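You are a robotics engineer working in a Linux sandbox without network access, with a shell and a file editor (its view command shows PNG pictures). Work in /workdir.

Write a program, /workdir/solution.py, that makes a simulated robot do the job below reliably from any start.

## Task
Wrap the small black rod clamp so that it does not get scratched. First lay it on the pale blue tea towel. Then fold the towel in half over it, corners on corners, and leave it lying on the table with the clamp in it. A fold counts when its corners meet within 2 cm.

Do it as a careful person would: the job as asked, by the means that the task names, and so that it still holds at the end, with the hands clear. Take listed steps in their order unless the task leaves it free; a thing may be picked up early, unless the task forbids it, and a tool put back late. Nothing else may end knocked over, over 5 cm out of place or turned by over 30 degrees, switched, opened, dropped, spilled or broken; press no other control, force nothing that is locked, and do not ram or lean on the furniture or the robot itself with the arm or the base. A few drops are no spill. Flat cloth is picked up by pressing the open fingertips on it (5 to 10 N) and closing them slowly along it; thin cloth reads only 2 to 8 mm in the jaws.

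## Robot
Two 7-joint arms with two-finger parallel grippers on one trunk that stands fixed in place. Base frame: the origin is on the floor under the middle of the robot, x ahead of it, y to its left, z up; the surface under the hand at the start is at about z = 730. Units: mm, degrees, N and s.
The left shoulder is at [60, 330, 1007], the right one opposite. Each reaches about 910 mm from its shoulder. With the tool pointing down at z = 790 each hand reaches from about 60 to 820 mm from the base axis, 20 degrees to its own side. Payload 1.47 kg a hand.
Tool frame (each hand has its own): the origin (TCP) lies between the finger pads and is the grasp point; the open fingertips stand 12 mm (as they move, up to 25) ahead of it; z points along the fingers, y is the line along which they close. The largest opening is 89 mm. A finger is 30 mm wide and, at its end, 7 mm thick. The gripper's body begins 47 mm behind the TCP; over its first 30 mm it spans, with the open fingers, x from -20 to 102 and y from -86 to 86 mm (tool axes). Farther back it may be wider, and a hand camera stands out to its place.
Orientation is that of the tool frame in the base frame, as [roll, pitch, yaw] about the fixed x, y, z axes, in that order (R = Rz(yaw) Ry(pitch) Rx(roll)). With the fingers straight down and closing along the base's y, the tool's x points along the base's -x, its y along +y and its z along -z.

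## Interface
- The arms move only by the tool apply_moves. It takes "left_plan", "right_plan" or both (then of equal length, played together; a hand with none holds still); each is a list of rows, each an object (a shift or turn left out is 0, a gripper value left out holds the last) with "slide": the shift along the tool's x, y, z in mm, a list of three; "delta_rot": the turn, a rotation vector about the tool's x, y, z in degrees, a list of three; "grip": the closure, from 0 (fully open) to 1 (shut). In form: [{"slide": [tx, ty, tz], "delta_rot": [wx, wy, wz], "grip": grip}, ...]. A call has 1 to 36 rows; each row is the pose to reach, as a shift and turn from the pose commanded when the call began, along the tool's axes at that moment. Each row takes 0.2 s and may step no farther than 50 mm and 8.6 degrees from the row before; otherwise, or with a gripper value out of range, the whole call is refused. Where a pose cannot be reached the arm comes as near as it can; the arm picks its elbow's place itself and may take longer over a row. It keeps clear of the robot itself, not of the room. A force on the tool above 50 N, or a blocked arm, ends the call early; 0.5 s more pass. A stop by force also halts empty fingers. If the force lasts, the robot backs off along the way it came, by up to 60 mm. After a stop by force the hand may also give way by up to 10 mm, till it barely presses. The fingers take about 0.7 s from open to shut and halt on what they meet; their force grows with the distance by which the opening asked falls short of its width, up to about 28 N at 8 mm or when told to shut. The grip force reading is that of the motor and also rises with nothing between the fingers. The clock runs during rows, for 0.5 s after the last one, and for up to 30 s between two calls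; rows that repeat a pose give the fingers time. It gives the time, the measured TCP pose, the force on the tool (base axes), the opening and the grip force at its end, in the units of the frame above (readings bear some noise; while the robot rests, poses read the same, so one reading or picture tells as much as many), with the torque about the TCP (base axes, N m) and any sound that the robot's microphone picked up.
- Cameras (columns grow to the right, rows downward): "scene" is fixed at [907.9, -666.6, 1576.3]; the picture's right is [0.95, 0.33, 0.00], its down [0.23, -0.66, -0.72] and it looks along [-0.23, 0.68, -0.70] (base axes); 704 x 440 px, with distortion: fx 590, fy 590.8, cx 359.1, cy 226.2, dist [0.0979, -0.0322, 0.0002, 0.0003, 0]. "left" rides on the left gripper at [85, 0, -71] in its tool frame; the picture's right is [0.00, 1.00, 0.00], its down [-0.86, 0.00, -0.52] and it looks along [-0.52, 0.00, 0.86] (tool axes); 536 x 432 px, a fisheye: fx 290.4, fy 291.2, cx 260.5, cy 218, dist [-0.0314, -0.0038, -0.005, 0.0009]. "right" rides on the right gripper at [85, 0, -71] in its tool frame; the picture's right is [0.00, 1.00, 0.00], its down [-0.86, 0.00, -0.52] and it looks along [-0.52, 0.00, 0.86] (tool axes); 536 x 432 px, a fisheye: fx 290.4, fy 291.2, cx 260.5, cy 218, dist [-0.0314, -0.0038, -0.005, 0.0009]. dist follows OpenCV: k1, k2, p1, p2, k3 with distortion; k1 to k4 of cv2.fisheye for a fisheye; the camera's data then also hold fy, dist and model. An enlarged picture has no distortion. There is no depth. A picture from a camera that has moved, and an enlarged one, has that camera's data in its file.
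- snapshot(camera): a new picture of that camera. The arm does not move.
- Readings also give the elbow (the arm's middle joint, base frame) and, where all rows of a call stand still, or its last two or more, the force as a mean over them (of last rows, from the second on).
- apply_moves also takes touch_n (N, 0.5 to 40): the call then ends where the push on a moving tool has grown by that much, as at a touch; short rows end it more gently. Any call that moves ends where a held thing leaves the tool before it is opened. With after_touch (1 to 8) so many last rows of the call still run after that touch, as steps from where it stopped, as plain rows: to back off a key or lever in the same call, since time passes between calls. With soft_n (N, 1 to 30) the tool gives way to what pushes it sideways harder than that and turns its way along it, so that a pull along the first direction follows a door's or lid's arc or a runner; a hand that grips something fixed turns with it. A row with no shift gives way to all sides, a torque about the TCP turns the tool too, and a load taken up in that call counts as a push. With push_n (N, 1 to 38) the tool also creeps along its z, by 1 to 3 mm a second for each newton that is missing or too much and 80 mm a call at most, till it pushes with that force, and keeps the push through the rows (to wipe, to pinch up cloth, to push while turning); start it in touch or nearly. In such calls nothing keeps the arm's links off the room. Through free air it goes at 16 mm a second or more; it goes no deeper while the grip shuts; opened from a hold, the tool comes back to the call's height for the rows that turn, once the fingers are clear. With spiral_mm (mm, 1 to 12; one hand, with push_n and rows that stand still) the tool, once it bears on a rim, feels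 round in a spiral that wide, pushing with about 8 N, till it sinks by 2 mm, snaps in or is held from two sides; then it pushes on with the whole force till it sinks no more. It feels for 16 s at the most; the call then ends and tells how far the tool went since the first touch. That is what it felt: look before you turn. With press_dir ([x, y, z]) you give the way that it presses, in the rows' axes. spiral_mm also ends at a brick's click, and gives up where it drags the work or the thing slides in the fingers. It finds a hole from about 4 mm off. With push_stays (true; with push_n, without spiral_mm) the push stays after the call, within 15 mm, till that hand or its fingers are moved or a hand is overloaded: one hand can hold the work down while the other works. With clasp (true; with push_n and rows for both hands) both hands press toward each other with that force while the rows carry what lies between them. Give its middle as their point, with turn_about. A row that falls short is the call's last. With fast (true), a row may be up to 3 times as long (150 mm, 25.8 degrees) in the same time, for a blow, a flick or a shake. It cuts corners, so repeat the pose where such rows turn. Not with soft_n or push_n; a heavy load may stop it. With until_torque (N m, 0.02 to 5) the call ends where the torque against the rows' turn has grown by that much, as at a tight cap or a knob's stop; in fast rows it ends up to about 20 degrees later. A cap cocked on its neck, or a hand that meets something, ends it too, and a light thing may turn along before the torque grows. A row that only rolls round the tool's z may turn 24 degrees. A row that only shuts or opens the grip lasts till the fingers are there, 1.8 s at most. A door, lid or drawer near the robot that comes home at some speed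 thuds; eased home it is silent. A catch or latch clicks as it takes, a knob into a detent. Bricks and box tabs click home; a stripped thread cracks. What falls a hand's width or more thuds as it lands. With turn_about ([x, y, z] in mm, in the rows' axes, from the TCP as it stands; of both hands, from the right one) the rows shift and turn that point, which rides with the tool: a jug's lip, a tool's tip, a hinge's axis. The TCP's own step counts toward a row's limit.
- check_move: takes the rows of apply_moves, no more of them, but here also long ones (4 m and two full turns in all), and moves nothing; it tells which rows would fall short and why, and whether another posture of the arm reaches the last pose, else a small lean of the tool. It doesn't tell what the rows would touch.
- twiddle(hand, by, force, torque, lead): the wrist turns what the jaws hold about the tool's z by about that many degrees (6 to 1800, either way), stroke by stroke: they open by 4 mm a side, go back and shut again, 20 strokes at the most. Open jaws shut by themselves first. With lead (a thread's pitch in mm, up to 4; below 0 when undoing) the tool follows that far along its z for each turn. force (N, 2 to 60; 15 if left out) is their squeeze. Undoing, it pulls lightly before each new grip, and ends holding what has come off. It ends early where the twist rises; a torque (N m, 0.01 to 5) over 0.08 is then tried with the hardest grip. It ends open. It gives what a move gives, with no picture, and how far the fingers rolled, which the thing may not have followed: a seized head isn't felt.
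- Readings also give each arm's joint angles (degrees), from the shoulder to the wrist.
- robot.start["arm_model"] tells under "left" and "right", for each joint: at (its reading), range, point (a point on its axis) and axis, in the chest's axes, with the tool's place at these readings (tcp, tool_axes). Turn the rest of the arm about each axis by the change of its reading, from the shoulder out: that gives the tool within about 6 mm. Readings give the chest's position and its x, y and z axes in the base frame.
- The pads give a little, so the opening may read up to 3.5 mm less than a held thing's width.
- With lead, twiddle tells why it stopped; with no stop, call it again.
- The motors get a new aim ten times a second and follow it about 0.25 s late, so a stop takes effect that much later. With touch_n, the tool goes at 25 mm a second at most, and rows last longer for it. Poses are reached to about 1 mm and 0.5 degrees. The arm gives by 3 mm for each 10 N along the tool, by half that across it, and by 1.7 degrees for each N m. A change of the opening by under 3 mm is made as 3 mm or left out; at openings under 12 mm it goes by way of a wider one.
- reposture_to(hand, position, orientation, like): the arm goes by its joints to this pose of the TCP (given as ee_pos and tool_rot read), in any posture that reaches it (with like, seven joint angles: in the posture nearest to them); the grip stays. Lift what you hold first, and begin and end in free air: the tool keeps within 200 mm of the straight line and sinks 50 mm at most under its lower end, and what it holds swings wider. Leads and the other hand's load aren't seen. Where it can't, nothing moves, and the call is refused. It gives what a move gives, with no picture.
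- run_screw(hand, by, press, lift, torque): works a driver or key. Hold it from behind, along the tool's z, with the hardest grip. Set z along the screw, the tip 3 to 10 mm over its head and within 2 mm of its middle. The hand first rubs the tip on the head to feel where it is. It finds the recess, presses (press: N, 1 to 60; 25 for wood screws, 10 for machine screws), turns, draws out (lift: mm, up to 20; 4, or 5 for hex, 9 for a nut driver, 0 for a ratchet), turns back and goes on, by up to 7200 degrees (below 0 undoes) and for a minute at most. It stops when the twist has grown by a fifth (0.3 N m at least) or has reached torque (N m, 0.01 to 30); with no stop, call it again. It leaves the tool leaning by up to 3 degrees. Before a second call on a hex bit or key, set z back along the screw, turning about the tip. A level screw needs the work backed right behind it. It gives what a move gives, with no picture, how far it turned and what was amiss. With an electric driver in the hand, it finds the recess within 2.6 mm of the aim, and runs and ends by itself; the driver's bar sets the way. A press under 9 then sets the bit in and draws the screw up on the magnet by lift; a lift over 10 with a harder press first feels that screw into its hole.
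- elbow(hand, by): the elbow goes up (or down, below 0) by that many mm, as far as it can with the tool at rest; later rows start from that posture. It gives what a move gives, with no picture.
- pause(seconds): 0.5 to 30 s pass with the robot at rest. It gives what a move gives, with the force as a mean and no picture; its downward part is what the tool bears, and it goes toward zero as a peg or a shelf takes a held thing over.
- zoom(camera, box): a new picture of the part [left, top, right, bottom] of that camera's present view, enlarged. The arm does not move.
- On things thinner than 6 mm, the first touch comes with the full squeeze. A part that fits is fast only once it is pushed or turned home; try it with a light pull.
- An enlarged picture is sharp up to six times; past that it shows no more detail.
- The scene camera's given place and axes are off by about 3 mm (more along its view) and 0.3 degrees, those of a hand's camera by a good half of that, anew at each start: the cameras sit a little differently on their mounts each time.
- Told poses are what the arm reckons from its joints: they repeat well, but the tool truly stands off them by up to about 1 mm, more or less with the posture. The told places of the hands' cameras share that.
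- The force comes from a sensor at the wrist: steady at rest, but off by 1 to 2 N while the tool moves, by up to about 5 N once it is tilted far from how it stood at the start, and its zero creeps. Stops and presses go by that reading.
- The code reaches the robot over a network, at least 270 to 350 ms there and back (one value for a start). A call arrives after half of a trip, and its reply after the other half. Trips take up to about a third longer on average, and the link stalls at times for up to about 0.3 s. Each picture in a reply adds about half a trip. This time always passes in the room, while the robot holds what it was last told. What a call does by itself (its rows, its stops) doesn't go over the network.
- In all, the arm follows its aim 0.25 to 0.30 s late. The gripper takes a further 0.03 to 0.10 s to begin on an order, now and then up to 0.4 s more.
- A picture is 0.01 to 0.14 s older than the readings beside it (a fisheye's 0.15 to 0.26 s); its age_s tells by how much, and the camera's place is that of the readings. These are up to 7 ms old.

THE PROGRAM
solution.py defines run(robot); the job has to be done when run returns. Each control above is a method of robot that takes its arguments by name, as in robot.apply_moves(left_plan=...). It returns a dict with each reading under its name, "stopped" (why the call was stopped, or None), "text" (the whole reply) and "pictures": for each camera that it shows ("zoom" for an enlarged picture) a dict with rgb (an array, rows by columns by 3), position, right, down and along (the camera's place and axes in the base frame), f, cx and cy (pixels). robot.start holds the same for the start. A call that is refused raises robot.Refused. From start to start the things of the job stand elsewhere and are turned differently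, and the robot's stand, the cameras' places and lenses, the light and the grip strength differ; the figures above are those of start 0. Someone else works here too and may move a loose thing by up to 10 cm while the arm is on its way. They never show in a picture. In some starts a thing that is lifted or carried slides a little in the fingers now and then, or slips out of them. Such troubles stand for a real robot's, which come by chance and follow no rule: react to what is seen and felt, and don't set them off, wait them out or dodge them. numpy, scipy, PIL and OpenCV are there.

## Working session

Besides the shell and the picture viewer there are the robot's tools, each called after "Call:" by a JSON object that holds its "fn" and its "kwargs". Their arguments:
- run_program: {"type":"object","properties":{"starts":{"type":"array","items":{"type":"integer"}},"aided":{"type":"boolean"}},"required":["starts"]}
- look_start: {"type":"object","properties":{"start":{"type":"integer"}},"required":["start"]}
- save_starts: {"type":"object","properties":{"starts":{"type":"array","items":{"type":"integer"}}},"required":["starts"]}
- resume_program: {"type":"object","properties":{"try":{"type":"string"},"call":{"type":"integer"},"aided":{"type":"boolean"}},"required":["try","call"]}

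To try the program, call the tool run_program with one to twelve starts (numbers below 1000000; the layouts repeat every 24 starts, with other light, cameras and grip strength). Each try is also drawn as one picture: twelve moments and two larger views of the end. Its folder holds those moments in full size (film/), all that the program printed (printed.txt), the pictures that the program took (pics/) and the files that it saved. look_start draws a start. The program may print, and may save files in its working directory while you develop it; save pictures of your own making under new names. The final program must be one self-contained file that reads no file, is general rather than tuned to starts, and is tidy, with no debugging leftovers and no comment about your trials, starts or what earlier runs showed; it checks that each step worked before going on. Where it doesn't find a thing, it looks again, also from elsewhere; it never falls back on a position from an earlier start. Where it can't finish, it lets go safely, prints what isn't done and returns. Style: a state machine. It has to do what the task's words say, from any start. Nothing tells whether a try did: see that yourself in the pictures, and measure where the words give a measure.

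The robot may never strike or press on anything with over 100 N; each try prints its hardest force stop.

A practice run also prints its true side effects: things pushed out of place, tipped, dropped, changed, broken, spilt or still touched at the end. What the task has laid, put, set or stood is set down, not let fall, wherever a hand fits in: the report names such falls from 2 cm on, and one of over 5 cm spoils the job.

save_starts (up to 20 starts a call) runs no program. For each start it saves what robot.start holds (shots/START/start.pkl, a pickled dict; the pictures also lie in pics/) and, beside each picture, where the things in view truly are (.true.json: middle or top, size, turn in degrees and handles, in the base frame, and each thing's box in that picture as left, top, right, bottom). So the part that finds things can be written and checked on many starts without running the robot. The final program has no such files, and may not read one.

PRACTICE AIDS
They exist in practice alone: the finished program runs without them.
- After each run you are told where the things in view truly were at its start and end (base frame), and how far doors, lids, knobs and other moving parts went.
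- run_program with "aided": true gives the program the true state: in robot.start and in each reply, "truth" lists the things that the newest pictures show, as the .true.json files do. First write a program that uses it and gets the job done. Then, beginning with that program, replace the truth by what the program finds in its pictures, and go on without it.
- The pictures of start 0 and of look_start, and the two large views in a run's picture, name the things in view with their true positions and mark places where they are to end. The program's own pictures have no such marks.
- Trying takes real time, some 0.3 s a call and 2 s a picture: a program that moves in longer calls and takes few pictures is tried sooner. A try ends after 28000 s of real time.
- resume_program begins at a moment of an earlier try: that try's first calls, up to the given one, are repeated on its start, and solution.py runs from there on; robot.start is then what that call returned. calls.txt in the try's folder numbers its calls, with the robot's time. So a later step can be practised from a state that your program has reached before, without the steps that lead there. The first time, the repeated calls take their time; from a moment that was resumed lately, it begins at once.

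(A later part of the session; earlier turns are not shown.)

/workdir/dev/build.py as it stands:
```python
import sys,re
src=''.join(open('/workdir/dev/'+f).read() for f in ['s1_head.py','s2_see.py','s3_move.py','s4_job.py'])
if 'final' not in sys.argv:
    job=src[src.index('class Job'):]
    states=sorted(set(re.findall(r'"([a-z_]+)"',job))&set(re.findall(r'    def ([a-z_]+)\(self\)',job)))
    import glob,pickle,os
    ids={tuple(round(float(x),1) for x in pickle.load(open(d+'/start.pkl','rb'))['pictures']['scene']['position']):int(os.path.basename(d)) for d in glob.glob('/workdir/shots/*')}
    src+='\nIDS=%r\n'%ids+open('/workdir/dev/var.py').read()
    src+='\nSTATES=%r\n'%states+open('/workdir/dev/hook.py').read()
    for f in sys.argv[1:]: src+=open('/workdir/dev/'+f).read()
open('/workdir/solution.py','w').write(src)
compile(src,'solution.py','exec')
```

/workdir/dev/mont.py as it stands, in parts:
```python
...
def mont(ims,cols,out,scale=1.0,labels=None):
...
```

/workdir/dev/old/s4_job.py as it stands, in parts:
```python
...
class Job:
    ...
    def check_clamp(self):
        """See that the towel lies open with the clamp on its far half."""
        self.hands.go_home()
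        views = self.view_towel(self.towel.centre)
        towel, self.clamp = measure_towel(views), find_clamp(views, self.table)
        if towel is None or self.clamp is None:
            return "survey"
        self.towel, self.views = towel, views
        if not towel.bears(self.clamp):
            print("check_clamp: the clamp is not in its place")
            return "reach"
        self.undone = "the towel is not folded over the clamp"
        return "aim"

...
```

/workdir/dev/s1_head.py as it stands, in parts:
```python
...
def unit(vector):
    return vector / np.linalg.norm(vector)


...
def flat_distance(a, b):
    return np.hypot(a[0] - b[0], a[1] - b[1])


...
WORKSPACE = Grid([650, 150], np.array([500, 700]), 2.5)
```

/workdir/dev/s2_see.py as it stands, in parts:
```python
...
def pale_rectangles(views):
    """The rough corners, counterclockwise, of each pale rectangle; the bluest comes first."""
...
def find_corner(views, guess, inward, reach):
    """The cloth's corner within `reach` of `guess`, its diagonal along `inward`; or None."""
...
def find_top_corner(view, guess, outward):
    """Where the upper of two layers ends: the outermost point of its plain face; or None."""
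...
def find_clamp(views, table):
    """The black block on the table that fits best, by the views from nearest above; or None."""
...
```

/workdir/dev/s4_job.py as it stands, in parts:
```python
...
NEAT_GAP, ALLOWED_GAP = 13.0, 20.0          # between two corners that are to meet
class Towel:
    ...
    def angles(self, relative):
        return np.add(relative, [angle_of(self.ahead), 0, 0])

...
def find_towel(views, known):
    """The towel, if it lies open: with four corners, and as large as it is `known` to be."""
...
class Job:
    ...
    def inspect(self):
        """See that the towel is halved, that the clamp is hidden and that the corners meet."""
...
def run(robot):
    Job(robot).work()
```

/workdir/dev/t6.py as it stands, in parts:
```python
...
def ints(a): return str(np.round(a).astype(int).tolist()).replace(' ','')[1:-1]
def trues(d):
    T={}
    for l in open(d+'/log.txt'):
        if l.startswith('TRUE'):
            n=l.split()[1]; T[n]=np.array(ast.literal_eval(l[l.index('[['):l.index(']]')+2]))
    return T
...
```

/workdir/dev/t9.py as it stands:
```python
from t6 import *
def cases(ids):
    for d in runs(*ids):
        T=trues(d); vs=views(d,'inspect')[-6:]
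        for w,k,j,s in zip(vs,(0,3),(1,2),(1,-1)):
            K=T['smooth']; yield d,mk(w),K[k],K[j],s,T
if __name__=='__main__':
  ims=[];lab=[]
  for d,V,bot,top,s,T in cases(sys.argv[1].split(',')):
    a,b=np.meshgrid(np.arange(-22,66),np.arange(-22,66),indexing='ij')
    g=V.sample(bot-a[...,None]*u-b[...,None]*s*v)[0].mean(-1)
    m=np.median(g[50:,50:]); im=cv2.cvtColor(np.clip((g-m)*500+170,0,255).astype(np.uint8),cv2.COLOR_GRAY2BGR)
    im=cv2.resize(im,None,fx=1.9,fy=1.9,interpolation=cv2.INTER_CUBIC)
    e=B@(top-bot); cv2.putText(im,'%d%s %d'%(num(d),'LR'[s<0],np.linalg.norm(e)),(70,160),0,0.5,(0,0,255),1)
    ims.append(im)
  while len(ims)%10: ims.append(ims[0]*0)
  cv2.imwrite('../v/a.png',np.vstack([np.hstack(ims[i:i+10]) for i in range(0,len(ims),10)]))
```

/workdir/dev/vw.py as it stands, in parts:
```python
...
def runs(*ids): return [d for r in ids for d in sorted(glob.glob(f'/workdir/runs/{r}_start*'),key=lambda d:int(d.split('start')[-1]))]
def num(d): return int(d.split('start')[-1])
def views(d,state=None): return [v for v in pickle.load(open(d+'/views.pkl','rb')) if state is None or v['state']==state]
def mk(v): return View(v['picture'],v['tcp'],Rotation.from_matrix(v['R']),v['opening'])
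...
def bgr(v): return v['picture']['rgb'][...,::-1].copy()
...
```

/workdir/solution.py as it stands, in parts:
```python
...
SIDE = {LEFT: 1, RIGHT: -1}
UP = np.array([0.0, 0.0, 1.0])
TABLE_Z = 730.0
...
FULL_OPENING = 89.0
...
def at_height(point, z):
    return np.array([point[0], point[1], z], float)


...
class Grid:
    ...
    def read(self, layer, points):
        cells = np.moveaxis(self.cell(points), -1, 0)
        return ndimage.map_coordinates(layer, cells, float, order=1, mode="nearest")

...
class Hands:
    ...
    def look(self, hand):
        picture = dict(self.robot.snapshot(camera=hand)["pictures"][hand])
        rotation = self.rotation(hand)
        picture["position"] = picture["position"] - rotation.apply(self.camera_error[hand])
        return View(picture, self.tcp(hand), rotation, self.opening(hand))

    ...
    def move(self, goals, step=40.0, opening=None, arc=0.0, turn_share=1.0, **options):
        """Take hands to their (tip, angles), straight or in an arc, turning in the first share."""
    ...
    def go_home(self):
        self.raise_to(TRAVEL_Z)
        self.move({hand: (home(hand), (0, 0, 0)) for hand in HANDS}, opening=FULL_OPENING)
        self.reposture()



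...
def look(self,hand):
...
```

```bash
cd /workdir/dev && cat s4_job.py
```

```text
# ---------------------------------------------------------------- the job

Grasp = namedtuple("Grasp", "hand tip angles width way yaws")

# Survey poses (x, y, pitch): from far apart, so that the views also tell how high things are.
SURVEY = [{LEFT: (440, 600, 28), RIGHT: (480, -400, 28)}, {LEFT: (610, 560, 10)},
          {LEFT: (650, 330, 20), RIGHT: (560, -260, 20)}, {LEFT: (600, 80, 10)},
          {LEFT: (450, 100, 28)}, {LEFT: (490, 350, 30)}]

CLAMP_PAST_FOLD = 60.0      # the clamp's place, from the towel's middle toward its far edge
CARRY_CLEARANCE = 34.0      # under the carried clamp: low, in case it slips
JAW_PLAY = 28.0             # how much wider than the clamp the jaws open

# The left jaws close along the diagonal and turn the corner up. The right jaws lean, close
# across the diagonal and bow the corner.
PINCH_FORCE = 7.0
PINCH_OPENING = {LEFT: 40.0, RIGHT: 31.0}
PINCH_INSET = {LEFT: 27.0, RIGHT: 30.0}     # the jaws' middle, from the corner along the diagonal
HOLD_HEIGHT = 45.0
TAKE_UP = {LEFT: (9, 3), RIGHT: (25, 2)}    # how far lifting draws the far corners (back, right)

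# Tool angles (yaw from the folding direction, pitch, roll) at each stage of the fold.
PINCH_ANGLES = {LEFT: (-135, 0, 0), RIGHT: (45, 40, 0)}
HOLD_ANGLES = {LEFT: (-113, 0, 0), RIGHT: (23, 0, 0)}
LAY_ANGLES = {LEFT: (-45, 0, -35), RIGHT: (-45, -32, 0)}
SMOOTH_ANGLES = {LEFT: (-45, 0, 0), RIGHT: (45, 0, 0)}

# The fingertips' places (short of the far edge, above the cloth) at the end of the fold: to see
# the far corners, to draw the slack out of the top layer, and to let its corners fall forward.
LOOK_PLACE = {LEFT: (58, 28), RIGHT: (71, 32)}
DRAW_PLACE = {LEFT: (28, 22), RIGHT: (40, 32)}
RELEASE_PLACE = {LEFT: (28, 10), RIGHT: (49, 18)}
LAY_SPREAD = 13.0           # how much further apart the hands are there than at the pinch
LAY_OFFSET = 7.0            # how far their middle is right of the towel's
LEFT_FLAP = 38.5            # how far beyond the fingertips the left corner comes to lie
EDGE_TENSION = 3.0

CREASE_INSET = 35.0         # where the pinch leaves a crease, from the corner along the diagonal
NEAT_GAP, ALLOWED_GAP = 13.0, 20.0          # between two corners that are to meet


class Towel:
    """The open towel's corners, named as the robot faces it, and its own directions."""

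    def __init__(self, corners):
        """`corners` run counterclockwise."""
        first = np.argmax((corners + np.roll(corners, -1, 0))[:, 0])
        far_right, far_left, near_left, near_right = np.roll(corners, -first, 0)
        self.far = {LEFT: far_left, RIGHT: far_right}
        self.near = {LEFT: near_left, RIGHT: near_right}
        self.centre = corners.mean(0)
        self.ahead = unit(far_left + far_right - near_left - near_right)
        self.left = np.cross(UP, self.ahead)
        self.length = (far_left + far_right - near_left - near_right) @ self.ahead / 2
        self.area = cv2.contourArea(corners[:, :2].astype(np.float32))

    def angles(self, relative):
        return np.add(relative, [angle_of(self.ahead), 0, 0])

    def inward(self, hand):
        """From this side's near corner toward the middle."""
        return unit(self.ahead - SIDE[hand] * self.left)

    def outward(self, hand):
        """From the middle toward this side's far corner."""
        return unit(self.ahead + SIDE[hand] * self.left)

    def clamp_place(self):
        return self.centre + CLAMP_PAST_FOLD * self.ahead

    def bears(self, clamp):
        """Whether the clamp lies where the fold will cover it well."""
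        offset = clamp.centre - self.clamp_place()
        return abs(offset @ self.ahead) < 18 and abs(offset @ self.left) < 40


def find_towel(views, known):
    """The towel, if it lies open: with four corners, and as large as it is `known` to be."""
    for rough in pale_rectangles(views):
        corners = [find_corner(views, corner, rough.mean(0) - corner, 35) for corner in rough]
        if all(corner is not None for corner in corners):
            towel = Towel(np.array(corners))
            if known is None or towel.area > 0.8 * known.area:
                return towel
    return None


class Job:
    """The state machine: each state is a method that returns the name of the next one."""

    TRIES = 12          # visits to one state before the job is given up
    SEARCHES = 3        # surveys in a row that find nothing to go on with
    SMOOTHINGS = 3      # passes over the corners of one fold
    AFTER_SLIP = {"lay_down": "look_for_clamp", "look_for_clamp": "look_for_clamp",
                  "fold": "lay_back", "align": "release"}

    def __init__(self, robot):
        self.hands, self.refused = Hands(robot), robot.Refused
        self.table = self.obstacles = self.towel = self.clamp = self.grasp = None
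        self.span = 0.0             # between the hands at the pinch
        self.fold_start = {}        # the fingertips' places when the fold began
        self.far_corners = {}       # of the lower layer
        self.to_smooth = {}         # top corners, where they would be if they lay flat
        self.searches = self.smoothings = 0
        self.undone = "the clamp is not on the towel, and the towel is not folded"

    def work(self):
        state, visits = "survey", Counter()
        while state not in ("done", "give_up"):
            visits[state] += 1
            try:
                state = getattr(self, state)() if visits[state] <= self.TRIES else "give_up"
            except Slipped:
                print(f"{state}: a hand lost its hold")
                state = self.AFTER_SLIP.get(state, "let_go")
            except (Blocked, self.refused) as trouble:
                print(f"{state}: {trouble}")
                state = "let_go"
        self.let_go()
        print("The clamp is wrapped." if state == "done" else f"Not done: {self.undone}.")

    def let_go(self):
        """Set down what the hands hold, open them and lift them clear."""
        hands = self.hands
        for hand in HANDS:
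            try:
                if hands.squeeze(hand) > 5 and hands.opening(hand) > CLAMP_SIZE[1] / 2:
                    hands.shift({hand: UP * (TABLE_Z - hands.tip(hand)[2])}, step=5, touch_n=4)
                hands.grip({hand: hands.opening(hand) + JAW_PLAY})
                hands.raise_to(TABLE_Z + 150, [hand], step=20)
            except (Blocked, self.refused) as trouble:
                print(f"let_go: {trouble}")
        return "survey"

    # ------------------------------------------------------------ the clamp

    def survey(self):
        """Look the table over for the towel, the clamp and whatever stands in the way."""
        hands = self.hands
        if self.searches == self.SEARCHES:
            return "give_up"
        aside = 40 * heading(135 * self.searches) if self.searches else 0       # new viewpoints
        self.searches += 1
        hands.raise_to(TRAVEL_Z, opening=FULL_OPENING)
        hands.reposture()
        views = [hands.look(hand) for hand in HANDS]
        for poses in SURVEY:
            hands.move({hand: (at_height((x, y), TRAVEL_Z + 10) + aside, (0, pitch, 0))
                        for hand, (x, y, pitch) in poses.items()})
            views += [hands.look(hand) for hand in poses]
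        hands.go_home()
        towel = find_towel(views, self.towel)
        if towel is None:
            print("survey: no open towel in sight")
            return "survey"
        self.towel, self.table = towel, find_table(views)
        self.clamp = find_clamp(views, self.table)
        if self.clamp is None:
            print("survey: no clamp in sight")
            return "survey"
        self.obstacles, self.searches = Obstacles(views, self.table, self.clamp), 0
        return "check_clamp" if towel.bears(self.clamp) else "reach"

    def plan_grasp(self):
        """The hand and its pose that take the clamp to the towel with the most room; or None."""
        clamp, best, best_cost = self.clamp, None, np.inf
        level = self.obstacles.route(at_height(clamp.centre, CLOTH_Z + 5 + CARRY_CLEARANCE),
                                     self.towel.clamp_place())
        turned = np.clip(np.linspace(-0.7, 1, len(level)), 0, 1)
        choices = product(HANDS, range(0, 360, 90), range(-30, 31, 10), (0, 180))
        for hand, turn, pitch, flip in choices:
            width = CLAMP_SIZE[0] if turn % 180 else CLAMP_SIZE[1]
            way = level + UP * 15 * abs(np.sin(np.radians(pitch)))
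            tip = way[0] - UP * CARRY_CLEARANCE
            first = near_bearing(hand, tip, clamp.yaw + turn)
            last = near_bearing(hand, way[-1], angle_of(self.towel.left) + turn + flip)
            yaws = first + (last - first) * turned
            twist = max(abs(yaws[k] - angle_of(way[k] - shoulder(hand))) for k in (0, -1))
            column = [tip + UP * z for z in (0, 25, 60, 120)]
            tips = column + list(way[::3]) + [way[-1] + UP * 40]
            rotations = [tool_rotation(yaw, pitch) for yaw in [first] * 4 + [*yaws[::3], last]]
            if twist > 150 or max(map(partial(stretch, hand), tips, rotations)) > MAX_STRETCH:
                continue
            gap = min(self.obstacles.hand_gap(column, rotations, width + JAW_PLAY),
                      self.obstacles.hand_gap(tips, rotations, width))
            cost = (3 * max(0, 15 - gap) + 0.5 * abs(pitch) + 0.6 * width + 0.1 * twist
                    + 0.05 * abs(last - first) + 0.05 * flat_distance(tip, shoulder(hand)))
            if cost < best_cost:
                best, best_cost = Grasp(hand, tip, (first, pitch, 0), width, way, yaws), cost
        return best

    def reach(self):
        """Bring a hand over the clamp, and look whether it still lies there."""
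        hands, before = self.hands, self.grasp
        self.undone = "the clamp is not in its place on the towel, and the towel is not folded"
        self.grasp = grasp = self.plan_grasp()
        if grasp is None:
            print("reach: the clamp is out of reach")
            return "survey"
        hand, other = grasp.hand, HANDS[grasp.hand == LEFT]
        over = grasp.tip + UP * 120
        close_by = before and before.hand == hand and flat_distance(hands.tip(hand), over) < 150
        if close_by and hands.tip(hand)[2] < TRAVEL_Z:
            hands.raise_to(over[2], [hand])
        else:
            hands.raise_to(TRAVEL_Z)
            high = within_reach(hand, at_height(over, TRAVEL_Z), grasp.angles)
            hands.move({hand: (high, grasp.angles), other: (home(other), (0, 0, 0))})
        hands.move({hand: (over, grasp.angles)}, opening=grasp.width + JAW_PLAY)
        for height in (40, 0):
            planned, self.clamp = self.clamp, find_clamp([hands.look(hand)], self.table)
            if self.clamp is None:
                return "look_for_clamp"
            turn = wrap(2 * (self.clamp.yaw - planned.yaw)) / 2
            if flat_distance(self.clamp.centre, planned.centre) > 12 or abs(turn) > 15:
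                return "reach"
            grasp = grasp._replace(tip=at_height(self.clamp.centre, grasp.tip[2]),
                                   angles=np.add(grasp.angles, [turn, 0, 0]))
            if height:
                hands.move({hand: (grasp.tip + UP * height, grasp.angles)}, step=20)
        self.grasp = grasp
        return "pick_up"

    def look_for_clamp(self):
        """Look again from higher up, after the clamp has moved or slipped."""
        hands, hand = self.hands, self.grasp.hand
        hands.raise_to(TABLE_Z + 120, [hand], step=20)
        for height in (120, 220):
            hands.raise_to(TABLE_Z + height, [hand], opening=FULL_OPENING)
            self.clamp = find_clamp([hands.look(hand)], self.table)
            if self.clamp is not None:
                return "reach"
        return "survey"

    def pick_up(self):
        """Lower the jaws round the clamp and shut them."""
        hands, grasp, hand = self.hands, self.grasp, self.grasp.hand
        if hands.move({hand: (grasp.tip, grasp.angles)}, step=5, touch_n=6):
            print("pick_up: the fingers met something on the way down")
            return "look_for_clamp"
        hands.grip({hand: 0})
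        if abs(hands.opening(hand) - grasp.width) > 5:
            print("pick_up: the jaws do not hold the clamp squarely")
            hands.grip({hand: hands.opening(hand) + JAW_PLAY})
            return "look_for_clamp"
        return "lay_down"

    def lay_down(self):
        """Carry the clamp low over the table and set it on the towel."""
        hands, grasp, hand = self.hands, self.grasp, self.grasp.hand
        hands.shift({hand: UP * CARRY_CLEARANCE}, step=9)
        poses = np.vstack([np.r_[hands.tip(hand), hands.angles(hand)[0]],
                           np.c_[grasp.way, grasp.yaws][1:]])
        steps = np.diff(poses, axis=0)
        effort = np.maximum(np.linalg.norm(steps[:, :3], axis=1) / 20, np.abs(steps[:, 3]) / 7)
        progress = np.r_[0, np.cumsum(effort + 1e-6)]
        marks = np.linspace(0, progress[-1], int(progress[-1]) + 2)[1:]
        rows = np.transpose([np.interp(marks, progress, column) for column in poses.T])
        pitch = grasp.angles[1]
        hands.play({hand: [(row[:3], tool_rotation(row[3], pitch), None) for row in rows]})
        hands.shift({hand: -UP * (CARRY_CLEARANCE + 4)}, step=4, touch_n=4)
        hands.grip({hand: grasp.width + 18})
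        hands.shift({hand: UP * 40}, step=15)
        return "check_clamp"

    def check_clamp(self):
        """See that the towel lies open with the clamp on its far half."""
        hands, centre, views = self.hands, at_height(self.towel.centre, TABLE_Z + 250), []
        hands.go_home()
        for ahead, pitch in ((-110, 15), (-20, 25)):
            hands.move({hand: (centre + [ahead, 130 * SIDE[hand], 0], (0, pitch, 0))
                        for hand in HANDS})
            views += [hands.look(hand) for hand in HANDS]
        towel, self.clamp = find_towel(views, self.towel), find_clamp(views, self.table)
        if towel is None or self.clamp is None:
            return "survey"
        self.towel = towel
        if not towel.bears(self.clamp):
            print("check_clamp: the clamp is not in its place")
            return "reach"
        self.undone = "the towel is not folded in half over the clamp"
        return "aim"

    # ------------------------------------------------------------ the towel

    def aim(self):
        """Measure the near corners closely, from opposite sides, which cancels camera errors."""
        hands, towel = self.hands, self.towel
        found = {hand: [] for hand in HANDS}
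        for turn in (180, 0):
            hands.move({hand: (towel.near[hand] + UP * 100, towel.angles((yaw + turn, 0, 0)))
                        for hand, (yaw, _, _) in PINCH_ANGLES.items()})
            for hand in HANDS:
                corner = find_corner([hands.look(hand)], towel.near[hand], towel.inward(hand), 20)
                if corner is None:
                    print("aim: a corner is not where it was")
                    return "check_clamp"
                found[hand].append(corner)
        for hand, (behind, ahead) in found.items():
            hands.camera_error[hand] += hands.rotation(hand).inv().apply(ahead - behind) / 2
            towel.near[hand] = (ahead + behind) / 2
        return "pinch"

    def pinch(self):
        """Press the open fingertips on both near corners and close them along the cloth."""
        hands, towel = self.hands, self.towel
        hands.grip(PINCH_OPENING)
        for height in (70, 5):
            goals = {}
            for hand in HANDS:
                lean = np.sin(np.radians(PINCH_ANGLES[hand][1]))
                tip = towel.near[hand] + towel.inward(hand) * PINCH_INSET[hand]
                goals[hand] = (tip + UP * (height + 15 * lean), towel.angles(PINCH_ANGLES[hand]))
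            hands.move(goals, step=25)
        rest = [(0, None)] * 8
        hands.press(RIGHT, PINCH_FORCE, rest, push_stays=True)
        hands.press(LEFT, PINCH_FORCE, rest)
        for hand, wide in PINCH_OPENING.items():
            follow = towel.inward(hand) / 2 * (hand == LEFT)    # keeps the inner finger still
            openings = [*np.arange(wide, 7, -3.2)[1:], 0, 0, 0]
            hands.press(hand, PINCH_FORCE, [(follow * (wide - o), o) for o in openings])
        hands.shift({hand: UP * 15 - 2 * SIDE[hand] * towel.left for hand in HANDS}, step=5)
        if not self.holds_corners():
            print("pinch: a corner is not in the jaws")
            return "let_go"
        self.span = (hands.tip(LEFT) - hands.tip(RIGHT)) @ towel.left
        return "fold"

    def holds_corners(self):
        return all(0.5 < self.hands.opening(hand) < 10 for hand in HANDS)

    def hold_poses(self, height):
        """The hands' poses at this height over the places where the fold begins."""
        return {hand: (at_height(tip, CLOTH_Z + height), self.towel.angles(HOLD_ANGLES[hand]))
                for hand, tip in self.fold_start.items()}

    def lay_poses(self, places):
        """The hands' poses at these places by the far corners."""
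        far = self.far_corners
        across = unit(far[LEFT] - far[RIGHT])
        ahead, middle = np.cross(across, UP), (far[LEFT] + far[RIGHT]) / 2
        poses = {}
        for hand, (short, height) in places.items():
            sideways = SIDE[hand] * (self.span + LAY_SPREAD) / 2 - LAY_OFFSET
            poses[hand] = (middle + sideways * across - short * ahead + height * UP,
                           self.towel.angles(LAY_ANGLES[hand]))
        return poses

    def fold(self):
        """Draw the towel within reach, and carry the near corners over toward the far ones."""
        hands, towel = self.hands, self.towel
        for drag in range(40, 300, 5):
            self.far_corners = {
                hand: towel.far[hand] - (drag + back) * towel.ahead - right * towel.left
                for hand, (back, right) in TAKE_UP.items()}
            if all(stretch(hand, tip + 35 * towel.outward(hand), tool_rotation(*angles))
                   < MAX_STRETCH for hand, (tip, angles) in self.lay_poses(DRAW_PLACE).items()):
                break
        self.fold_start = {hand: hands.tip(hand) for hand in HANDS}
        hands.move(self.hold_poses(HOLD_HEIGHT), step=4)
        self.fold_start = {hand: hands.tip(hand) - drag * towel.ahead for hand in HANDS}
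        hands.move(self.hold_poses(HOLD_HEIGHT), step=12)
        hands.move(self.lay_poses(LOOK_PLACE), step=10, arc=38, turn_share=0.75)
        return "align" if self.holds_corners() else "lay_back"

    def lay_back(self):
        """With one corner lost, carry the other back, so that the towel lies open again."""
        hands, poses = self.hands, self.hold_poses(HOLD_HEIGHT)
        way = flat_distance(hands.tip(LEFT), self.fold_start[LEFT])
        hands.move(poses, step=10, arc=way / 4)
        hands.move(self.hold_poses(12), step=8)
        return "let_go"

    def align(self):
        """Look where the far corners have come to lie, and bring the held ones over them."""
        hands, towel = self.hands, self.towel
        for hand, guess in self.far_corners.items():
            corner = find_corner([hands.look(hand)], guess, -towel.outward(hand), 30)
            if corner is not None:
                self.far_corners[hand] = corner
        hands.move(self.lay_poses(DRAW_PLACE), step=8)
        hands.move(self.lay_poses(RELEASE_PLACE), step=5)
        hands.shift({hand: 5 * SIDE[hand] * towel.left for hand in HANDS},
                    step=0.3, touch_n=EDGE_TENSION)
        return "release"

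    def release(self):
        """Open the jaws and draw them off over the corners, which fall forward."""
        hands, towel = self.hands, self.towel
        left_corner = at_height(hands.tip(LEFT) + LEFT_FLAP * towel.outward(LEFT), CLOTH_Z)
        self.to_smooth, self.smoothings = {LEFT: left_corner, RIGHT: self.far_corners[RIGHT]}, 0
        follow = {LEFT: hands.rotation(LEFT).apply([0, 0.5, 0]), RIGHT: 0}  # off the cloth below
        hands.play({hand: [(hands.tip(hand) + follow[hand] * opening, hands.rotation(hand), opening)
                           for opening in (12, 18, 24)] for hand in HANDS})
        hands.shift({hand: 40 * towel.outward(hand) + 15 * UP for hand in HANDS}, step=6)
        hands.move({hand: (hands.tip(hand) + 45 * UP, towel.angles((LAY_ANGLES[hand][0], 0, 0)))
                    for hand in HANDS}, step=15)
        return "smooth"

    def stroke(self, hand, inset, angles, opening):
        """Brush a top corner outward, and come down `inset` from it."""
        outward = self.towel.outward(hand)
        self.hands.grip({hand: opening})
        for back, height, step in ((60, 60, 40), (60, 14, 25), (16, 13, 6), (0, 3, 4)):
            tip = self.to_smooth[hand] - (inset + back) * outward + height * UP
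            self.hands.move({hand: (tip, self.towel.angles(angles))}, step=step)

    def smooth(self):
        """Stroke the top corners flat. A crease is worked out by bending it the other way."""
        hands = self.hands
        for hand in self.to_smooth:
            if hand == RIGHT and not self.smoothings:       # only bowed, not creased
                self.stroke(hand, 15, (LAY_ANGLES[hand][0], 0, 0), 0)
            else:
                wide, follow = 36, -self.towel.outward(hand) / 2
                self.stroke(hand, CREASE_INSET, SMOOTH_ANGLES[hand], wide)
                hands.press(hand, 5, [(0, None)] * 5)
                hands.press(hand, 5, [(follow * c, wide - c) for c in np.linspace(3.5, 17, 5)])
                self.far_corners[hand] = self.far_corners[hand] + 10 * follow
            hands.shift({hand: UP * 60}, step=10)
        self.smoothings += 1
        return "inspect"

    def inspect(self):
        """See that the towel is halved, that the clamp is hidden and that the corners meet."""
        hands, towel = self.hands, self.towel
        hands.move({hand: (corner + 90 * UP - 30 * towel.ahead, towel.angles((0, 0, 0)))
                    for hand, corner in self.far_corners.items()}, opening=FULL_OPENING)
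        views, gaps, self.to_smooth = [hands.look(hand) for hand in HANDS], [], {}
        for hand, view in zip(HANDS, views):
            outward, guess = towel.outward(hand), self.far_corners[hand]
            fold = guess - towel.length / 2 * towel.ahead
            top = find_top_corner(view, guess, outward)
            if top is None or find_corner(views, fold, towel.inward(hand), 35) is None:
                print("inspect: the towel does not lie in half")
                return "survey"
            below = find_corner([view], guess, -outward, 13)
            self.far_corners[hand] = below = guess if below is None else below
            gaps.append(flat_distance(top, below))
            if gaps[-1] > NEAT_GAP and (below - top) @ outward > NEAT_GAP / 2:
                self.to_smooth[hand] = (top + below) / 2
        if find_clamp(views, self.table) is not None:
            self.undone = "the clamp is not inside the folded towel"
            return "give_up"
        self.undone = f"the towel is folded, but its corners are {max(gaps):.0f} mm apart"
        if self.to_smooth and self.smoothings < self.SMOOTHINGS:
            return "smooth"
        print(f"The corners meet within {gaps[0]:.0f} mm (left) and {gaps[1]:.0f} mm (right).")
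        return "done" if max(gaps) <= ALLOWED_GAP else "give_up"


def run(robot):
    Job(robot).work()
```

```bash
cd /workdir/dev && cat t11.py && cat vw.py && cat ends.py && cat xh.py && ls ../runs | tail -30
```

```text
from t9 import *
out=[]
for d in runs(*sys.argv[1].split(',')):
    T=trues(d); vs=[mk(w) for w in views(d,'inspect')[-6:-4]]; K=T['smooth']; line=str(num(d))
    table=np.ones(WORKSPACE.shape)*(WORKSPACE.xy[...,0]>350)
    for V,k,j,s in zip(vs,(0,3),(1,2),(1,-1)):
        o=unit(u+s*v); g=T['fold'][k]-5*o*(s>0); f=find_corner(vs,g-151*u,unit(u-s*v),35)
        top=find_top_corner(V,g,o); b=find_corner([V],g,-o,13); b=g if b is None else b
        gap=flat_distance(top,b)
        line+=' | %s %d/%d%s'%('None' if f is None else ints((B@(f-g+151*u))[:2]),gap,np.linalg.norm(K[j]-K[k]),'*'*int(gap>13 and (b-top)@o>6.5))
    out.append(line+(' CLAMP' if find_clamp(vs,table) else ''))
for i in range(0,len(out),3): print(''.join(o.ljust(45) for o in out[i:i+3]))
import pickle,glob,sys,re
exec(open('/workdir/dev/s1_head.py').read()+open('/workdir/dev/s2_see.py').read()+open('/workdir/dev/s3_move.py').read()+open('/workdir/dev/s4_job.py').read())
from mont import mont
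np.set_printoptions(precision=1,suppress=True,linewidth=200)
def runs(*ids): return [d for r in ids for d in sorted(glob.glob(f'/workdir/runs/{r}_start*'),key=lambda d:int(d.split('start')[-1]))]
def num(d): return int(d.split('start')[-1])
def views(d,state=None): return [v for v in pickle.load(open(d+'/views.pkl','rb')) if state is None or v['state']==state]
def mk(v): return View(v['picture'],v['tcp'],Rotation.from_matrix(v['R']),v['opening'])
def thing(v,name):
    t=[t for t in v['truth'] or [] if t['name']==name]; return t[0] if t else None
def bgr(v): return v['picture']['rgb'][...,::-1].copy()
def plan(V,grid,z=CLOTH_Z):
    c,s=V.sample(grid.at(z)); o=np.clip(np.exp(c)-8,0,255).astype(np.uint8)[...,::-1].copy(); o[~s]//=2; return o
def mark(im,grid,p,col,r=3):
    if p is not None: cv2.circle(im,tuple(np.round(grid.cell(p)[::-1]).astype(int).tolist()),r,col,1)
def up(im): return im[::-1,::-1].copy()
from vw import *
ims=[];lab=[]
for d in runs(*sys.argv[1].split(',')):
    if len(sys.argv)>2 and str(num(d)) not in sys.argv[2].split(','): continue
    vs=views(d,'align')[-2:]+views(d,'inspect')[:2]
    for v in vs: ims.append(bgr(v)[20:370,60:476]); lab.append(f"{num(d)} {v['state'][:2]} {v['hand']}")
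mont(ims,4,'../v/a.png',1,lab)

class X:
    def __init__(s,robot):
        s.robot=robot; s.H=Hands(robot); s.K0=s.K=true_corners(robot); K=s.K
        s.v=unit(K[0]-K[3]); s.u=np.cross(s.v,UP); s.B=np.stack([s.u,s.v,UP]); s.yaw=angle_of(s.u); s.ims=[]; s.o=unit(s.u+s.v)
        s.C=at_height(K[0],CLOTH_Z)
    def f(s,*M): return '|'.join(ints(s.B@m)[1:-1] for m in M)
    def P(s,u,v,z): return s.C+u*s.u+v*s.v+z*UP
    def go(s,u,v,z,yaw=-45,pitch=0,roll=0,hand=LEFT,**kw): return s.H.move({hand:(s.P(u,v,z),(s.yaw+yaw,pitch,roll))},**kw)
    def say(s,label,pic=True,k=0):
        s.K=K=true_corners(s.robot); print(label,s.f(K[1]-K[0],K[2]-K[3]),'bot',s.f(K[0]-s.K0[0]))
        if pic:
            p=s.robot.start['pictures'].get('scene') or s.robot.snapshot(camera='scene')['pictures']['scene']
            c=np.array([p['right'],p['down'],p['along']])@(K[k]-(20 if k==0 else 50)*s.u-(25 if k==0 else -25)*s.v-np.array(p['position'])); x,y=c[:2]/c[2]*p['f']+[p['cx'],p['cy']]
            z=s.robot.zoom(camera='scene',box=[int(x-56),int(y-35),int(x+56),int(y+35)])['pictures']['zoom']['rgb']
            s.ims.append((label,z)); pickle.dump(s.ims,open('ims.pkl','wb'))
    def tent(s,inset,opening=36,closed=17,side=0,yaw=-45,brush=True,force=5,rear=True):
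        H=s.H; o=heading(s.yaw+yaw+90); t=np.cross(UP,o); ang=(s.yaw+yaw,0,0); C=s.C+side*t
        H.grip({LEFT:opening})
        for back,height,step in (((60,60,40),(60,14,25),(16,13,6),(0,3,4)) if brush else ((0,60,40),(0,3,10))):
            H.move({LEFT:(C-o*(back+inset)+UP*height,ang)},step=step)
        H.press(LEFT,force,[(0,None)]*5)
        if closed: H.press(LEFT,force,[(-o*c/2*(1 if rear else -1),opening-c) for c in np.linspace(3.5,closed,5)])
        H.shift({LEFT:UP*60},step=10)
    def away(s): s.go(-60,-30,130)
def rebuild(robot):
    job=Job(robot); H=job.hands; K=true_corners(robot)
    u=heading(9.6); v=heading(99.6); far={LEFT:at_height(K[0],CLOTH_Z),RIGHT:at_height(K[3],CLOTH_Z)}
    job.towel=Towel(np.array([far[RIGHT],far[LEFT],far[LEFT]-303*u,far[RIGHT]-303*u])); job.far_corners=far
    job.span=(H.tip(LEFT)-H.tip(RIGHT))@v-13
    return job
def filming(x,k=3):
    old=Hands.play; n=[0]
    def play(self,ways,**kw):
        r=old(self,ways,**kw); n[0]+=1
        if n[0]<=x.frames:
            x.say(str(n[0]),True,k); x.ims.append(('r',x.robot.snapshot(camera='right')['pictures']['right']['rgb'][100:370,90:522])); pickle.dump(x.ims,open('ims.pkl','wb'))
        return r
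    Hands.play=play
def filming(x,k=3):
    old=Hands.play; n=[0]
    def play(self,ways,**kw):
        r=old(self,ways,**kw); n[0]+=1
        if n[0]<=x.frames:
            K=true_corners(x.robot); print(n[0],x.f(K[2]-K[3],self.tip(RIGHT)-K[3]),end='; '); x.ims.append((str(n[0]),x.robot.snapshot(camera='right')['pictures']['right']['rgb'][150:330,130:418])); pickle.dump(x.ims,open('ims.pkl','wb'))
        return r
    Hands.play=play
def release(self):
        hands, towel = self.hands, self.towel
        self.laid_corners = {LEFT: at_height(hands.tip(LEFT) + 38.5 * towel.outward(LEFT), CLOTH_Z),
                             RIGHT: self.far_corners[RIGHT]}
        tips = {hand: hands.tip(hand) for hand in HANDS}
        backward = hands.rotation(LEFT).apply([0, 1, 0])
        hands.play({hand: [(tips[hand] + backward * opening / 2 * (hand == LEFT),
                            hands.rotation(hand), opening) for opening in (12, 18, 24)]
                    for hand in HANDS})
        for i in range(4): hands.shift({hand: towel.outward(hand) * 10 + UP * 15/4 for hand in HANDS}, step=6)
        hands.move({hand: (hands.tip(hand) + UP * 45, towel.angles(SMOOTH_ANGLES[hand]))
                    for hand in HANDS}, step=15)
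034_start15
035_start10
036_start12
037_start13
038_start13
039_start7
040_start14
041_start10
042_start14
043_start10
044_start7
045_start14
046_start10
047_start7
048_start14
049_start10
050_start7
051_start10
051_start11
051_start13
051_start15
051_start18
051_start20
051_start21
051_start22
051_start23
051_start3
051_start6
051_start7
052_start23
```

```bash
cd /workdir/dev && sed -n '/def inspect/,$p' old/s4_job.py; ls old; cat ims.py
```

```text
    def inspect(self):
        hands, towel = self.hands, self.towel
        hands.move({hand: (corner + UP * 90 - towel.ahead * 30, towel.angles((0, 0, 0)))
                    for hand, corner in self.laid_corners.items()}, opening=FULL_OPENING)
        close = [hands.look(hand) for hand in HANDS]
        views = self.view_towel(np.mean(list(self.laid_corners.values()), 0) - towel.ahead * 40, 200)
        return "done"


def run(robot):
    Job(robot).work()
s1_head.py
s2_see.py
s3_move.py
s4_job.py
from vw import *
ims=[];lab=[]
for d in runs(*sys.argv[1].split(',')):
    for l,z in pickle.load(open(d+'/ims.pkl','rb')):
        g=z.astype(float); lo,hi=np.percentile(g,[3,99.5]); g=np.clip((g-lo)/(hi-lo)*255,0,255).astype(np.uint8)
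        ims.append(cv2.resize(g[...,::-1],(416,260),interpolation=cv2.INTER_AREA)); lab.append(f"{num(d)} {l}")
mont(ims,4,'../v/a.png',1,lab)
```

```bash
cd /workdir/dev && cat t9.py && cat > t12.py <<'E'
from vw import *
ims=[];lab=[]
for d in runs('051'):
    if num(d) not in (7,23): continue
    for v in views(d,'inspect')[-6:]: ims.append(bgr(v)); lab.append(f"{num(d)} {v['hand']}")
mont(ims,4,'../v/a.png',0.7,lab)
E
python3 t12.py; cat mont.py
```

```text
from t6 import *
def cases(ids):
    for d in runs(*ids):
        T=trues(d); vs=views(d,'inspect')[-6:]
        for w,k,j,s in zip(vs,(0,3),(1,2),(1,-1)):
            K=T['smooth']; yield d,mk(w),K[k],K[j],s,T
if __name__=='__main__':
  ims=[];lab=[]
  for d,V,bot,top,s,T in cases(sys.argv[1].split(',')):
    a,b=np.meshgrid(np.arange(-22,66),np.arange(-22,66),indexing='ij')
    g=V.sample(bot-a[...,None]*u-b[...,None]*s*v)[0].mean(-1)
    m=np.median(g[50:,50:]); im=cv2.cvtColor(np.clip((g-m)*500+170,0,255).astype(np.uint8),cv2.COLOR_GRAY2BGR)
    im=cv2.resize(im,None,fx=1.9,fy=1.9,interpolation=cv2.INTER_CUBIC)
    e=B@(top-bot); cv2.putText(im,'%d%s %d'%(num(d),'LR'[s<0],np.linalg.norm(e)),(70,160),0,0.5,(0,0,255),1)
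    ims.append(im)
  while len(ims)%10: ims.append(ims[0]*0)
  cv2.imwrite('../v/a.png',np.vstack([np.hstack(ims[i:i+10]) for i in range(0,len(ims),10)]))
import sys,cv2,numpy as np
def mont(ims,cols,out,scale=1.0,labels=None):
    h=max(i.shape[0] for i in ims); w=max(i.shape[1] for i in ims)
    rows=(len(ims)+cols-1)//cols
    M=np.zeros((rows*h,cols*w,3),np.uint8)
    for k,i in enumerate(ims):
        i=i.copy()
        if labels: cv2.putText(i,str(labels[k]),(5,25),0,0.8,(0,255,255),2)
        M[(k//cols)*h:(k//cols)*h+i.shape[0],(k%cols)*w:(k%cols)*w+i.shape[1]]=i
    if scale!=1: M=cv2.resize(M,None,fx=scale,fy=scale,interpolation=cv2.INTER_AREA)
    cv2.imwrite(out,M)
```

View /workdir/v/a.png

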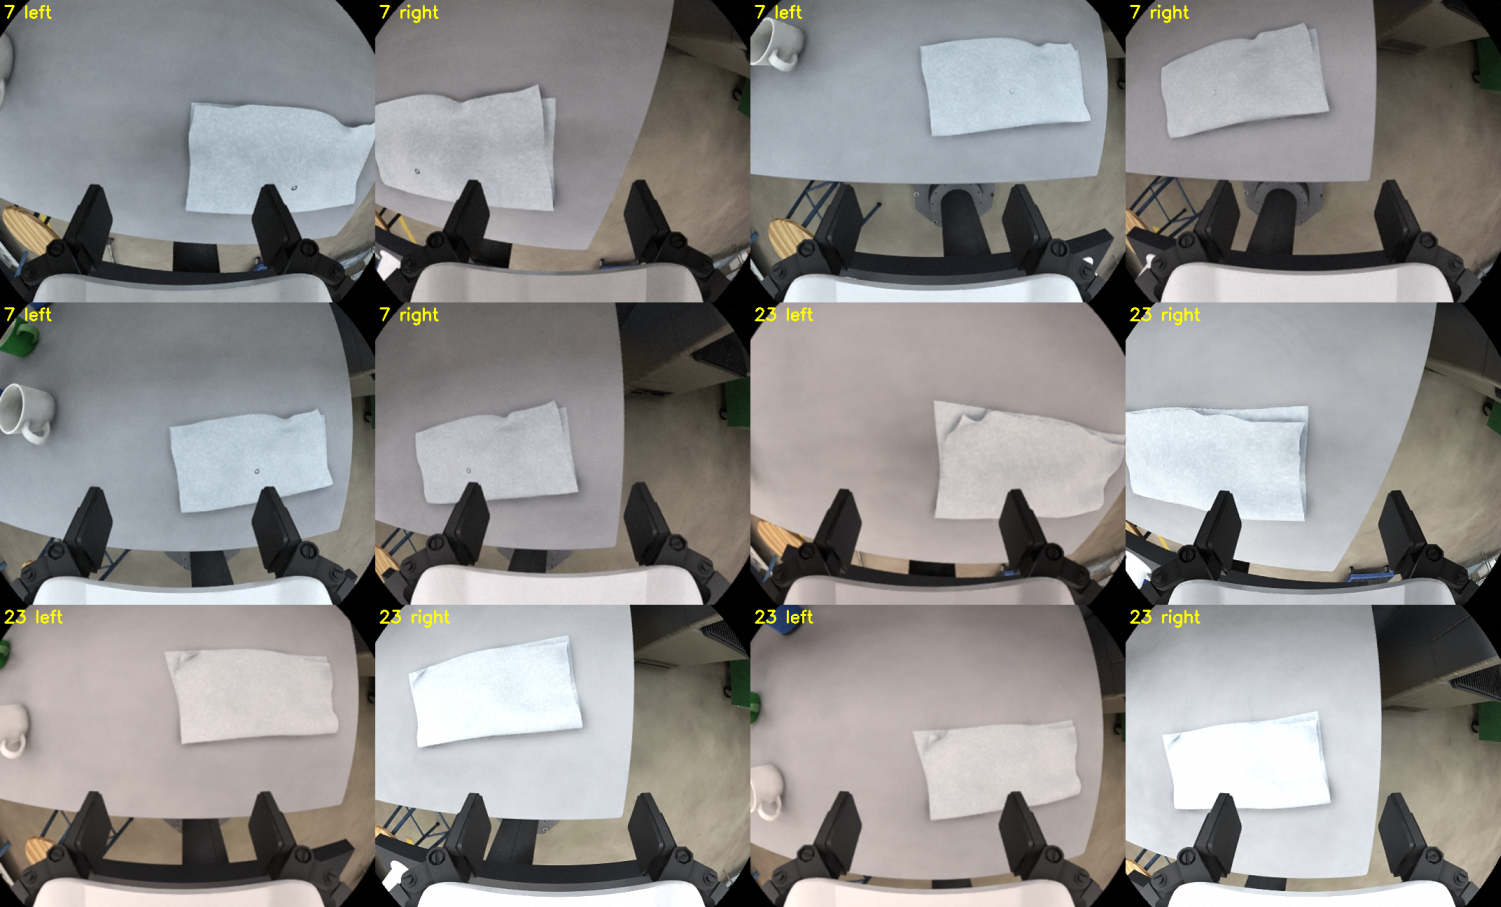

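```bash
cd /workdir/dev && cat t6.py | head -30; cat > t11.py <<'E'
from t9 import *
out=[]
for d in runs(*sys.argv[1].split(',')):
    T=trues(d); W=views(d,'inspect')[-6:]; vs=[mk(w) for w in W[:2]]; K=T['smooth']; line=str(num(d))
    wide=[mk(w) for w in W[2:4]]
    R=pale_rectangles(wide)
    line+=' '+' '.join(ints([np.ptp(r@u),np.ptp(r@v)]) for r in R)
    table=np.ones(WORKSPACE.shape)*(WORKSPACE.xy[...,0]>350)
    for V,k,j,s in zip(vs,(0,3),(1,2),(1,-1)):
        o=unit(u+s*v); g=T['align'][k]-5*o*(s>0)
        top=find_top_corner(V,g,o); b=find_corner([V],g,-o,13); b=g if b is None or flat_distance(b,top)<7 else b
        gap=flat_distance(top,b)
        line+=' | %d/%d%s'%(gap,np.linalg.norm(K[j]-K[k]),'*'*int(gap>13 and (b-top)@o>6.5))
    out.append(line+(' CLAMP' if find_clamp(wide,table) else ''))
for i in range(0,len(out),3): print(''.join(o.ljust(45) for o in out[i:i+3]))
E
python3 t11.py 031,032,051
```

```text
from vw import *
import ast
def ints(a): return str(np.round(a).astype(int).tolist()).replace(' ','')[1:-1]
def trues(d):
    T={}
    for l in open(d+'/log.txt'):
        if l.startswith('TRUE'):
            n=l.split()[1]; T[n]=np.array(ast.literal_eval(l[l.index('[['):l.index(']]')+2]))
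    return T
u=heading(9.6); v=heading(99.6); B=np.stack([u,v,UP])
if __name__=='__main__':
  ims=[];lab=[]
  for d in runs(*sys.argv[1].split(',')):
    T=trues(d); vs=views(d,'align')[-2:]; out=[]
    for w,k,s in zip(vs,(0,3),(1,-1)):
        V=mk(w); c=find_corner([V],T['fold'][k]+[3,3,0],-unit(u+s*v),25)
        out.append('None' if c is None else ints((B@(c-T['fold'][k]))[:2]))
    print(num(d),'det',out,'drag',ints((B@(T['align'][0]-T['fold'][0]))[:2]),'|',ints((B@(T['align'][3]-T['fold'][3]))[:2]),'rel',ints((B@(T['release'][0]-T['align'][0]))[:2]),'|',ints((B@(T['release'][3]-T['align'][3]))[:2]),'sm',ints((B@(T['smooth'][0]-T['release'][0]))[:2]),'|',ints((B@(T['smooth'][3]-T['release'][3]))[:2]),'width',round(np.linalg.norm(T['fold'][0]-T['fold'][3])),round(np.linalg.norm(T['smooth'][0]-T['smooth'][3])),round(np.linalg.norm(T['smooth'][1]-T['smooth'][2])),'end',ints(B@(T['smooth'][1]-T['smooth'][0])),'|',ints(B@(T['smooth'][2]-T['smooth'][3])))
    if num(d) in (13,10,17,14): 
        for w in vs: ims.append(bgr(w)[20:370,60:476]); lab.append(f"{num(d)} {w['hand']}")
  if ims: mont(ims,4,'../v/a.png',1,lab)
0 157,308 | 7/2 | 4/2                        3 164,310 | 8/6 | 12/14                      7 157,304 | 2/2 | 26/25*                     
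8 152,304 | 11/8 | 4/4                       9 160,306 | 9/3 | 8/4                        20 169,312 | 17/15* | 6/3                    
1 161,311 | 7/5 | 9/4                        2 152,306 | 7/4 | 9/8                        4 157,306 | 3/2 | 5/6                        
5 162,311 | 6/2 | 10/9                       10 141,298 | 25/27* | 16/15*                 12 156,305 | 5/2 | 9/12                      
13 164,316 423,315 | 15/16* | 10/10          14 167,319 | 13/16* | 9/9                    15 165,321 | 19/23* | 2/5                    
16 154,304 | 7/4 | 9/10                      17 161,313 | 4/5 | 0/2                       19 160,311 | 8/11 | 1/3                      
3 167,310 | 7/8 | 4/3                        6 157,308 | 8/6 | 16/13                      7 152,299 | 8/5 | 21/21                      
10 160,305 | 10/3 | 10/10                    11 157,304 | 8/4 | 5/9                       13 154,302 428,309 | 7/2 | 17/17             
15 157,303 | 5/3 | 20/17                     18 151,302 494,333 | 6/2 | 15/15             20 160,302 480,273 | 9/3 | 15/17             
21 173,313 | 9/3 | 4/4                       22 158,305 | 6/3 | 15/18                     23 456,332 166,317 | 36/30* | 20/16*         
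```

```bash
cd /workdir/dev && python3 - <<'E'
s=open('s4_job.py').read()
a=s.index('    def inspect(self):'); b=s.index('def run(robot):')
new='''    def inspect(self):
        """See that the towel lies in half and hides the clamp."""
        towel = self.towel
        middle = np.mean([*self.far_corners.values()], 0) - towel.length / 4 * towel.ahead
        views = self.look_down(middle - 70 * towel.ahead, 200, 15)
        if not any(flat_distance(shape.centre, middle) < 40 and 0.4 < shape.area / towel.area < 0.7
                   for shape in map(Towel, pale_rectangles(views))):
            print("inspect: the towel does not lie in half")
            return "survey"
        if find_clamp(views, self.table) is not None:
            self.undone = "the clamp is not inside the folded towel"
            return "give_up"
        return "measure"

    def measure(self):
        """See from close by how well the corners meet; one that falls short is smoothed again."""
        hands, towel, gaps = self.hands, self.towel, []
        hands.move({hand: (corner + 90 * UP - 30 * towel.ahead, towel.angles((0, 0, 0)))
                    for hand, corner in self.far_corners.items()})
        self.to_smooth = {}
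        for hand, guess in self.far_corners.items():
            view, outward = hands.look(hand), towel.outward(hand)
            top = find_top_corner(view, guess, outward)
            if top is None:
                print("measure: a corner is not in sight")
                return "inspect"
            below = find_corner([view], guess, -outward, 13)
            if below is None or flat_distance(below, top) < 7:      # hidden under the top one
                below = guess
            self.far_corners[hand] = below
            gaps.append(flat_distance(top, below))
            if gaps[-1] > NEAT_GAP and (below - top) @ outward > NEAT_GAP / 2:
                self.to_smooth[hand] = (top + below) / 2
        self.undone = f"the towel is folded, but its corners are {max(gaps):.0f} mm apart"
        if self.to_smooth and self.smoothings < self.SMOOTHINGS:
            return "smooth"
        print(f"The corners meet within {gaps[0]:.0f} mm (left) and {gaps[1]:.0f} mm (right).")
        return "done" if max(gaps) <= ALLOWED_GAP else "give_up"


'''
s=s[:a]+new+s[b:]
old=s[s.index('        hands, centre, views = self.hands, at_height(self.towel.centre, TABLE_Z + 250), []'):s.index('        towel, self.clamp = find_towel(views, self.towel), find_clamp(views, self.table)')]
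s=s.replace(old,'''        self.hands.go_home()
        views = [view for back, pitch in ((110, 15), (20, 25))
                 for view in self.look_down(self.towel.centre - [back, 0, 0], 250, pitch)]
''')
s=s.replace('''        return "survey"

    # ------------------------------------------------------------ the clamp
''','''        return "survey"

    def look_down(self, place, height, pitch):
        """The views of both hands, from either side of a place on the table."""
        place = at_height(place, TABLE_Z + height)
        self.hands.move({hand: (place + [0, 130 * SIDE[hand], 0], (0, pitch, 0)) for hand in HANDS},
                        opening=FULL_OPENING)
        return [self.hands.look(hand) for hand in HANDS]

    # ------------------------------------------------------------ the clamp
''')
open('s4_job.py','w').write(s)
E
awk 'length>100' s*.py; python3 build.py && grep -n "^STATES" ../solution.py; cat var.py
```

```text
        ims.append(im if im is not None else np.zeros((9,9,3),np.uint8)); lab.append(d.split('start')[-1]+' '+n)
1004:STATES=['aim', 'align', 'check_clamp', 'fold', 'inspect', 'lay_back', 'lay_down', 'let_go', 'look_for_clamp', 'measure', 'pick_up', 'pinch', 'reach', 'release', 'smooth', 'survey']
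VAR={}
```

Call:
{"fn": "run_program", "kwargs": {"starts": [7], "aided": true}}

```text
start 7: the program ran to its end; ended at 201 s after 106 calls; force stops 0; side effects: none; picture: runs/053_start7/film.png
truly, at the start (base frame, mm): rod clamp middle [550.0, 234.0, 742.0], turned -143.0 degrees; tea towel middle [649.0, -1.0, 731.0], its own corners [[778.0, 179.0, 731.0], [480.0, 129.0, 731.0], [525.0, -172.0, 731.0], [823.0, -121.0, 731.0]], 100% lying open; tea table top top [765.0, 350.0, 730.0], turned -90.0 degrees; mug middle [640.0, 380.0, 777.0], turned -140.0 degrees
truly, at the end (base frame, mm): rod clamp middle [554.0, -13.0, 743.0], turned 95.0 degrees; tea towel middle [570.0, -16.0, 736.0], its own corners [[627.0, 135.0, 731.0], [622.0, 134.0, 734.0], [652.0, -150.0, 731.0], [649.0, -158.0, 731.0]], 51% lying open; tea table top top [765.0, 350.0, 730.0], turned -90.0 degrees; mug middle [640.0, 380.0, 777.0], turned -140.0 degrees; mug middle [820.0, 450.0, 777.0], turned -100.0 degrees; mug middle [670.0, 550.0, 777.0], turned 180.0 degrees
truly, parts that move: kettle lid turns from 0 (shut) to 82 (open) degrees: -0 at the start, -0 to -0 on the way, -0 at the end; kettle switch turns from 0 (shut) to 14 (open) degrees: 0 at the start, 0 to 0 on the way, 0 at the end
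aim 1,0,0|-1,0,0|3,1,0|2,0,0 w [2.4, 2.0] fold 5,-9,0|-4,-7,0 align -1,1,0|2,-1,0 held -47,22,18|-2,2,24 T 3 release -29,-23,24|2,9,3 smooth -5,0,3|4,7,0 The corners meet within 10 mm (left) and 9 mm (right).
The clamp is wrapped.
```

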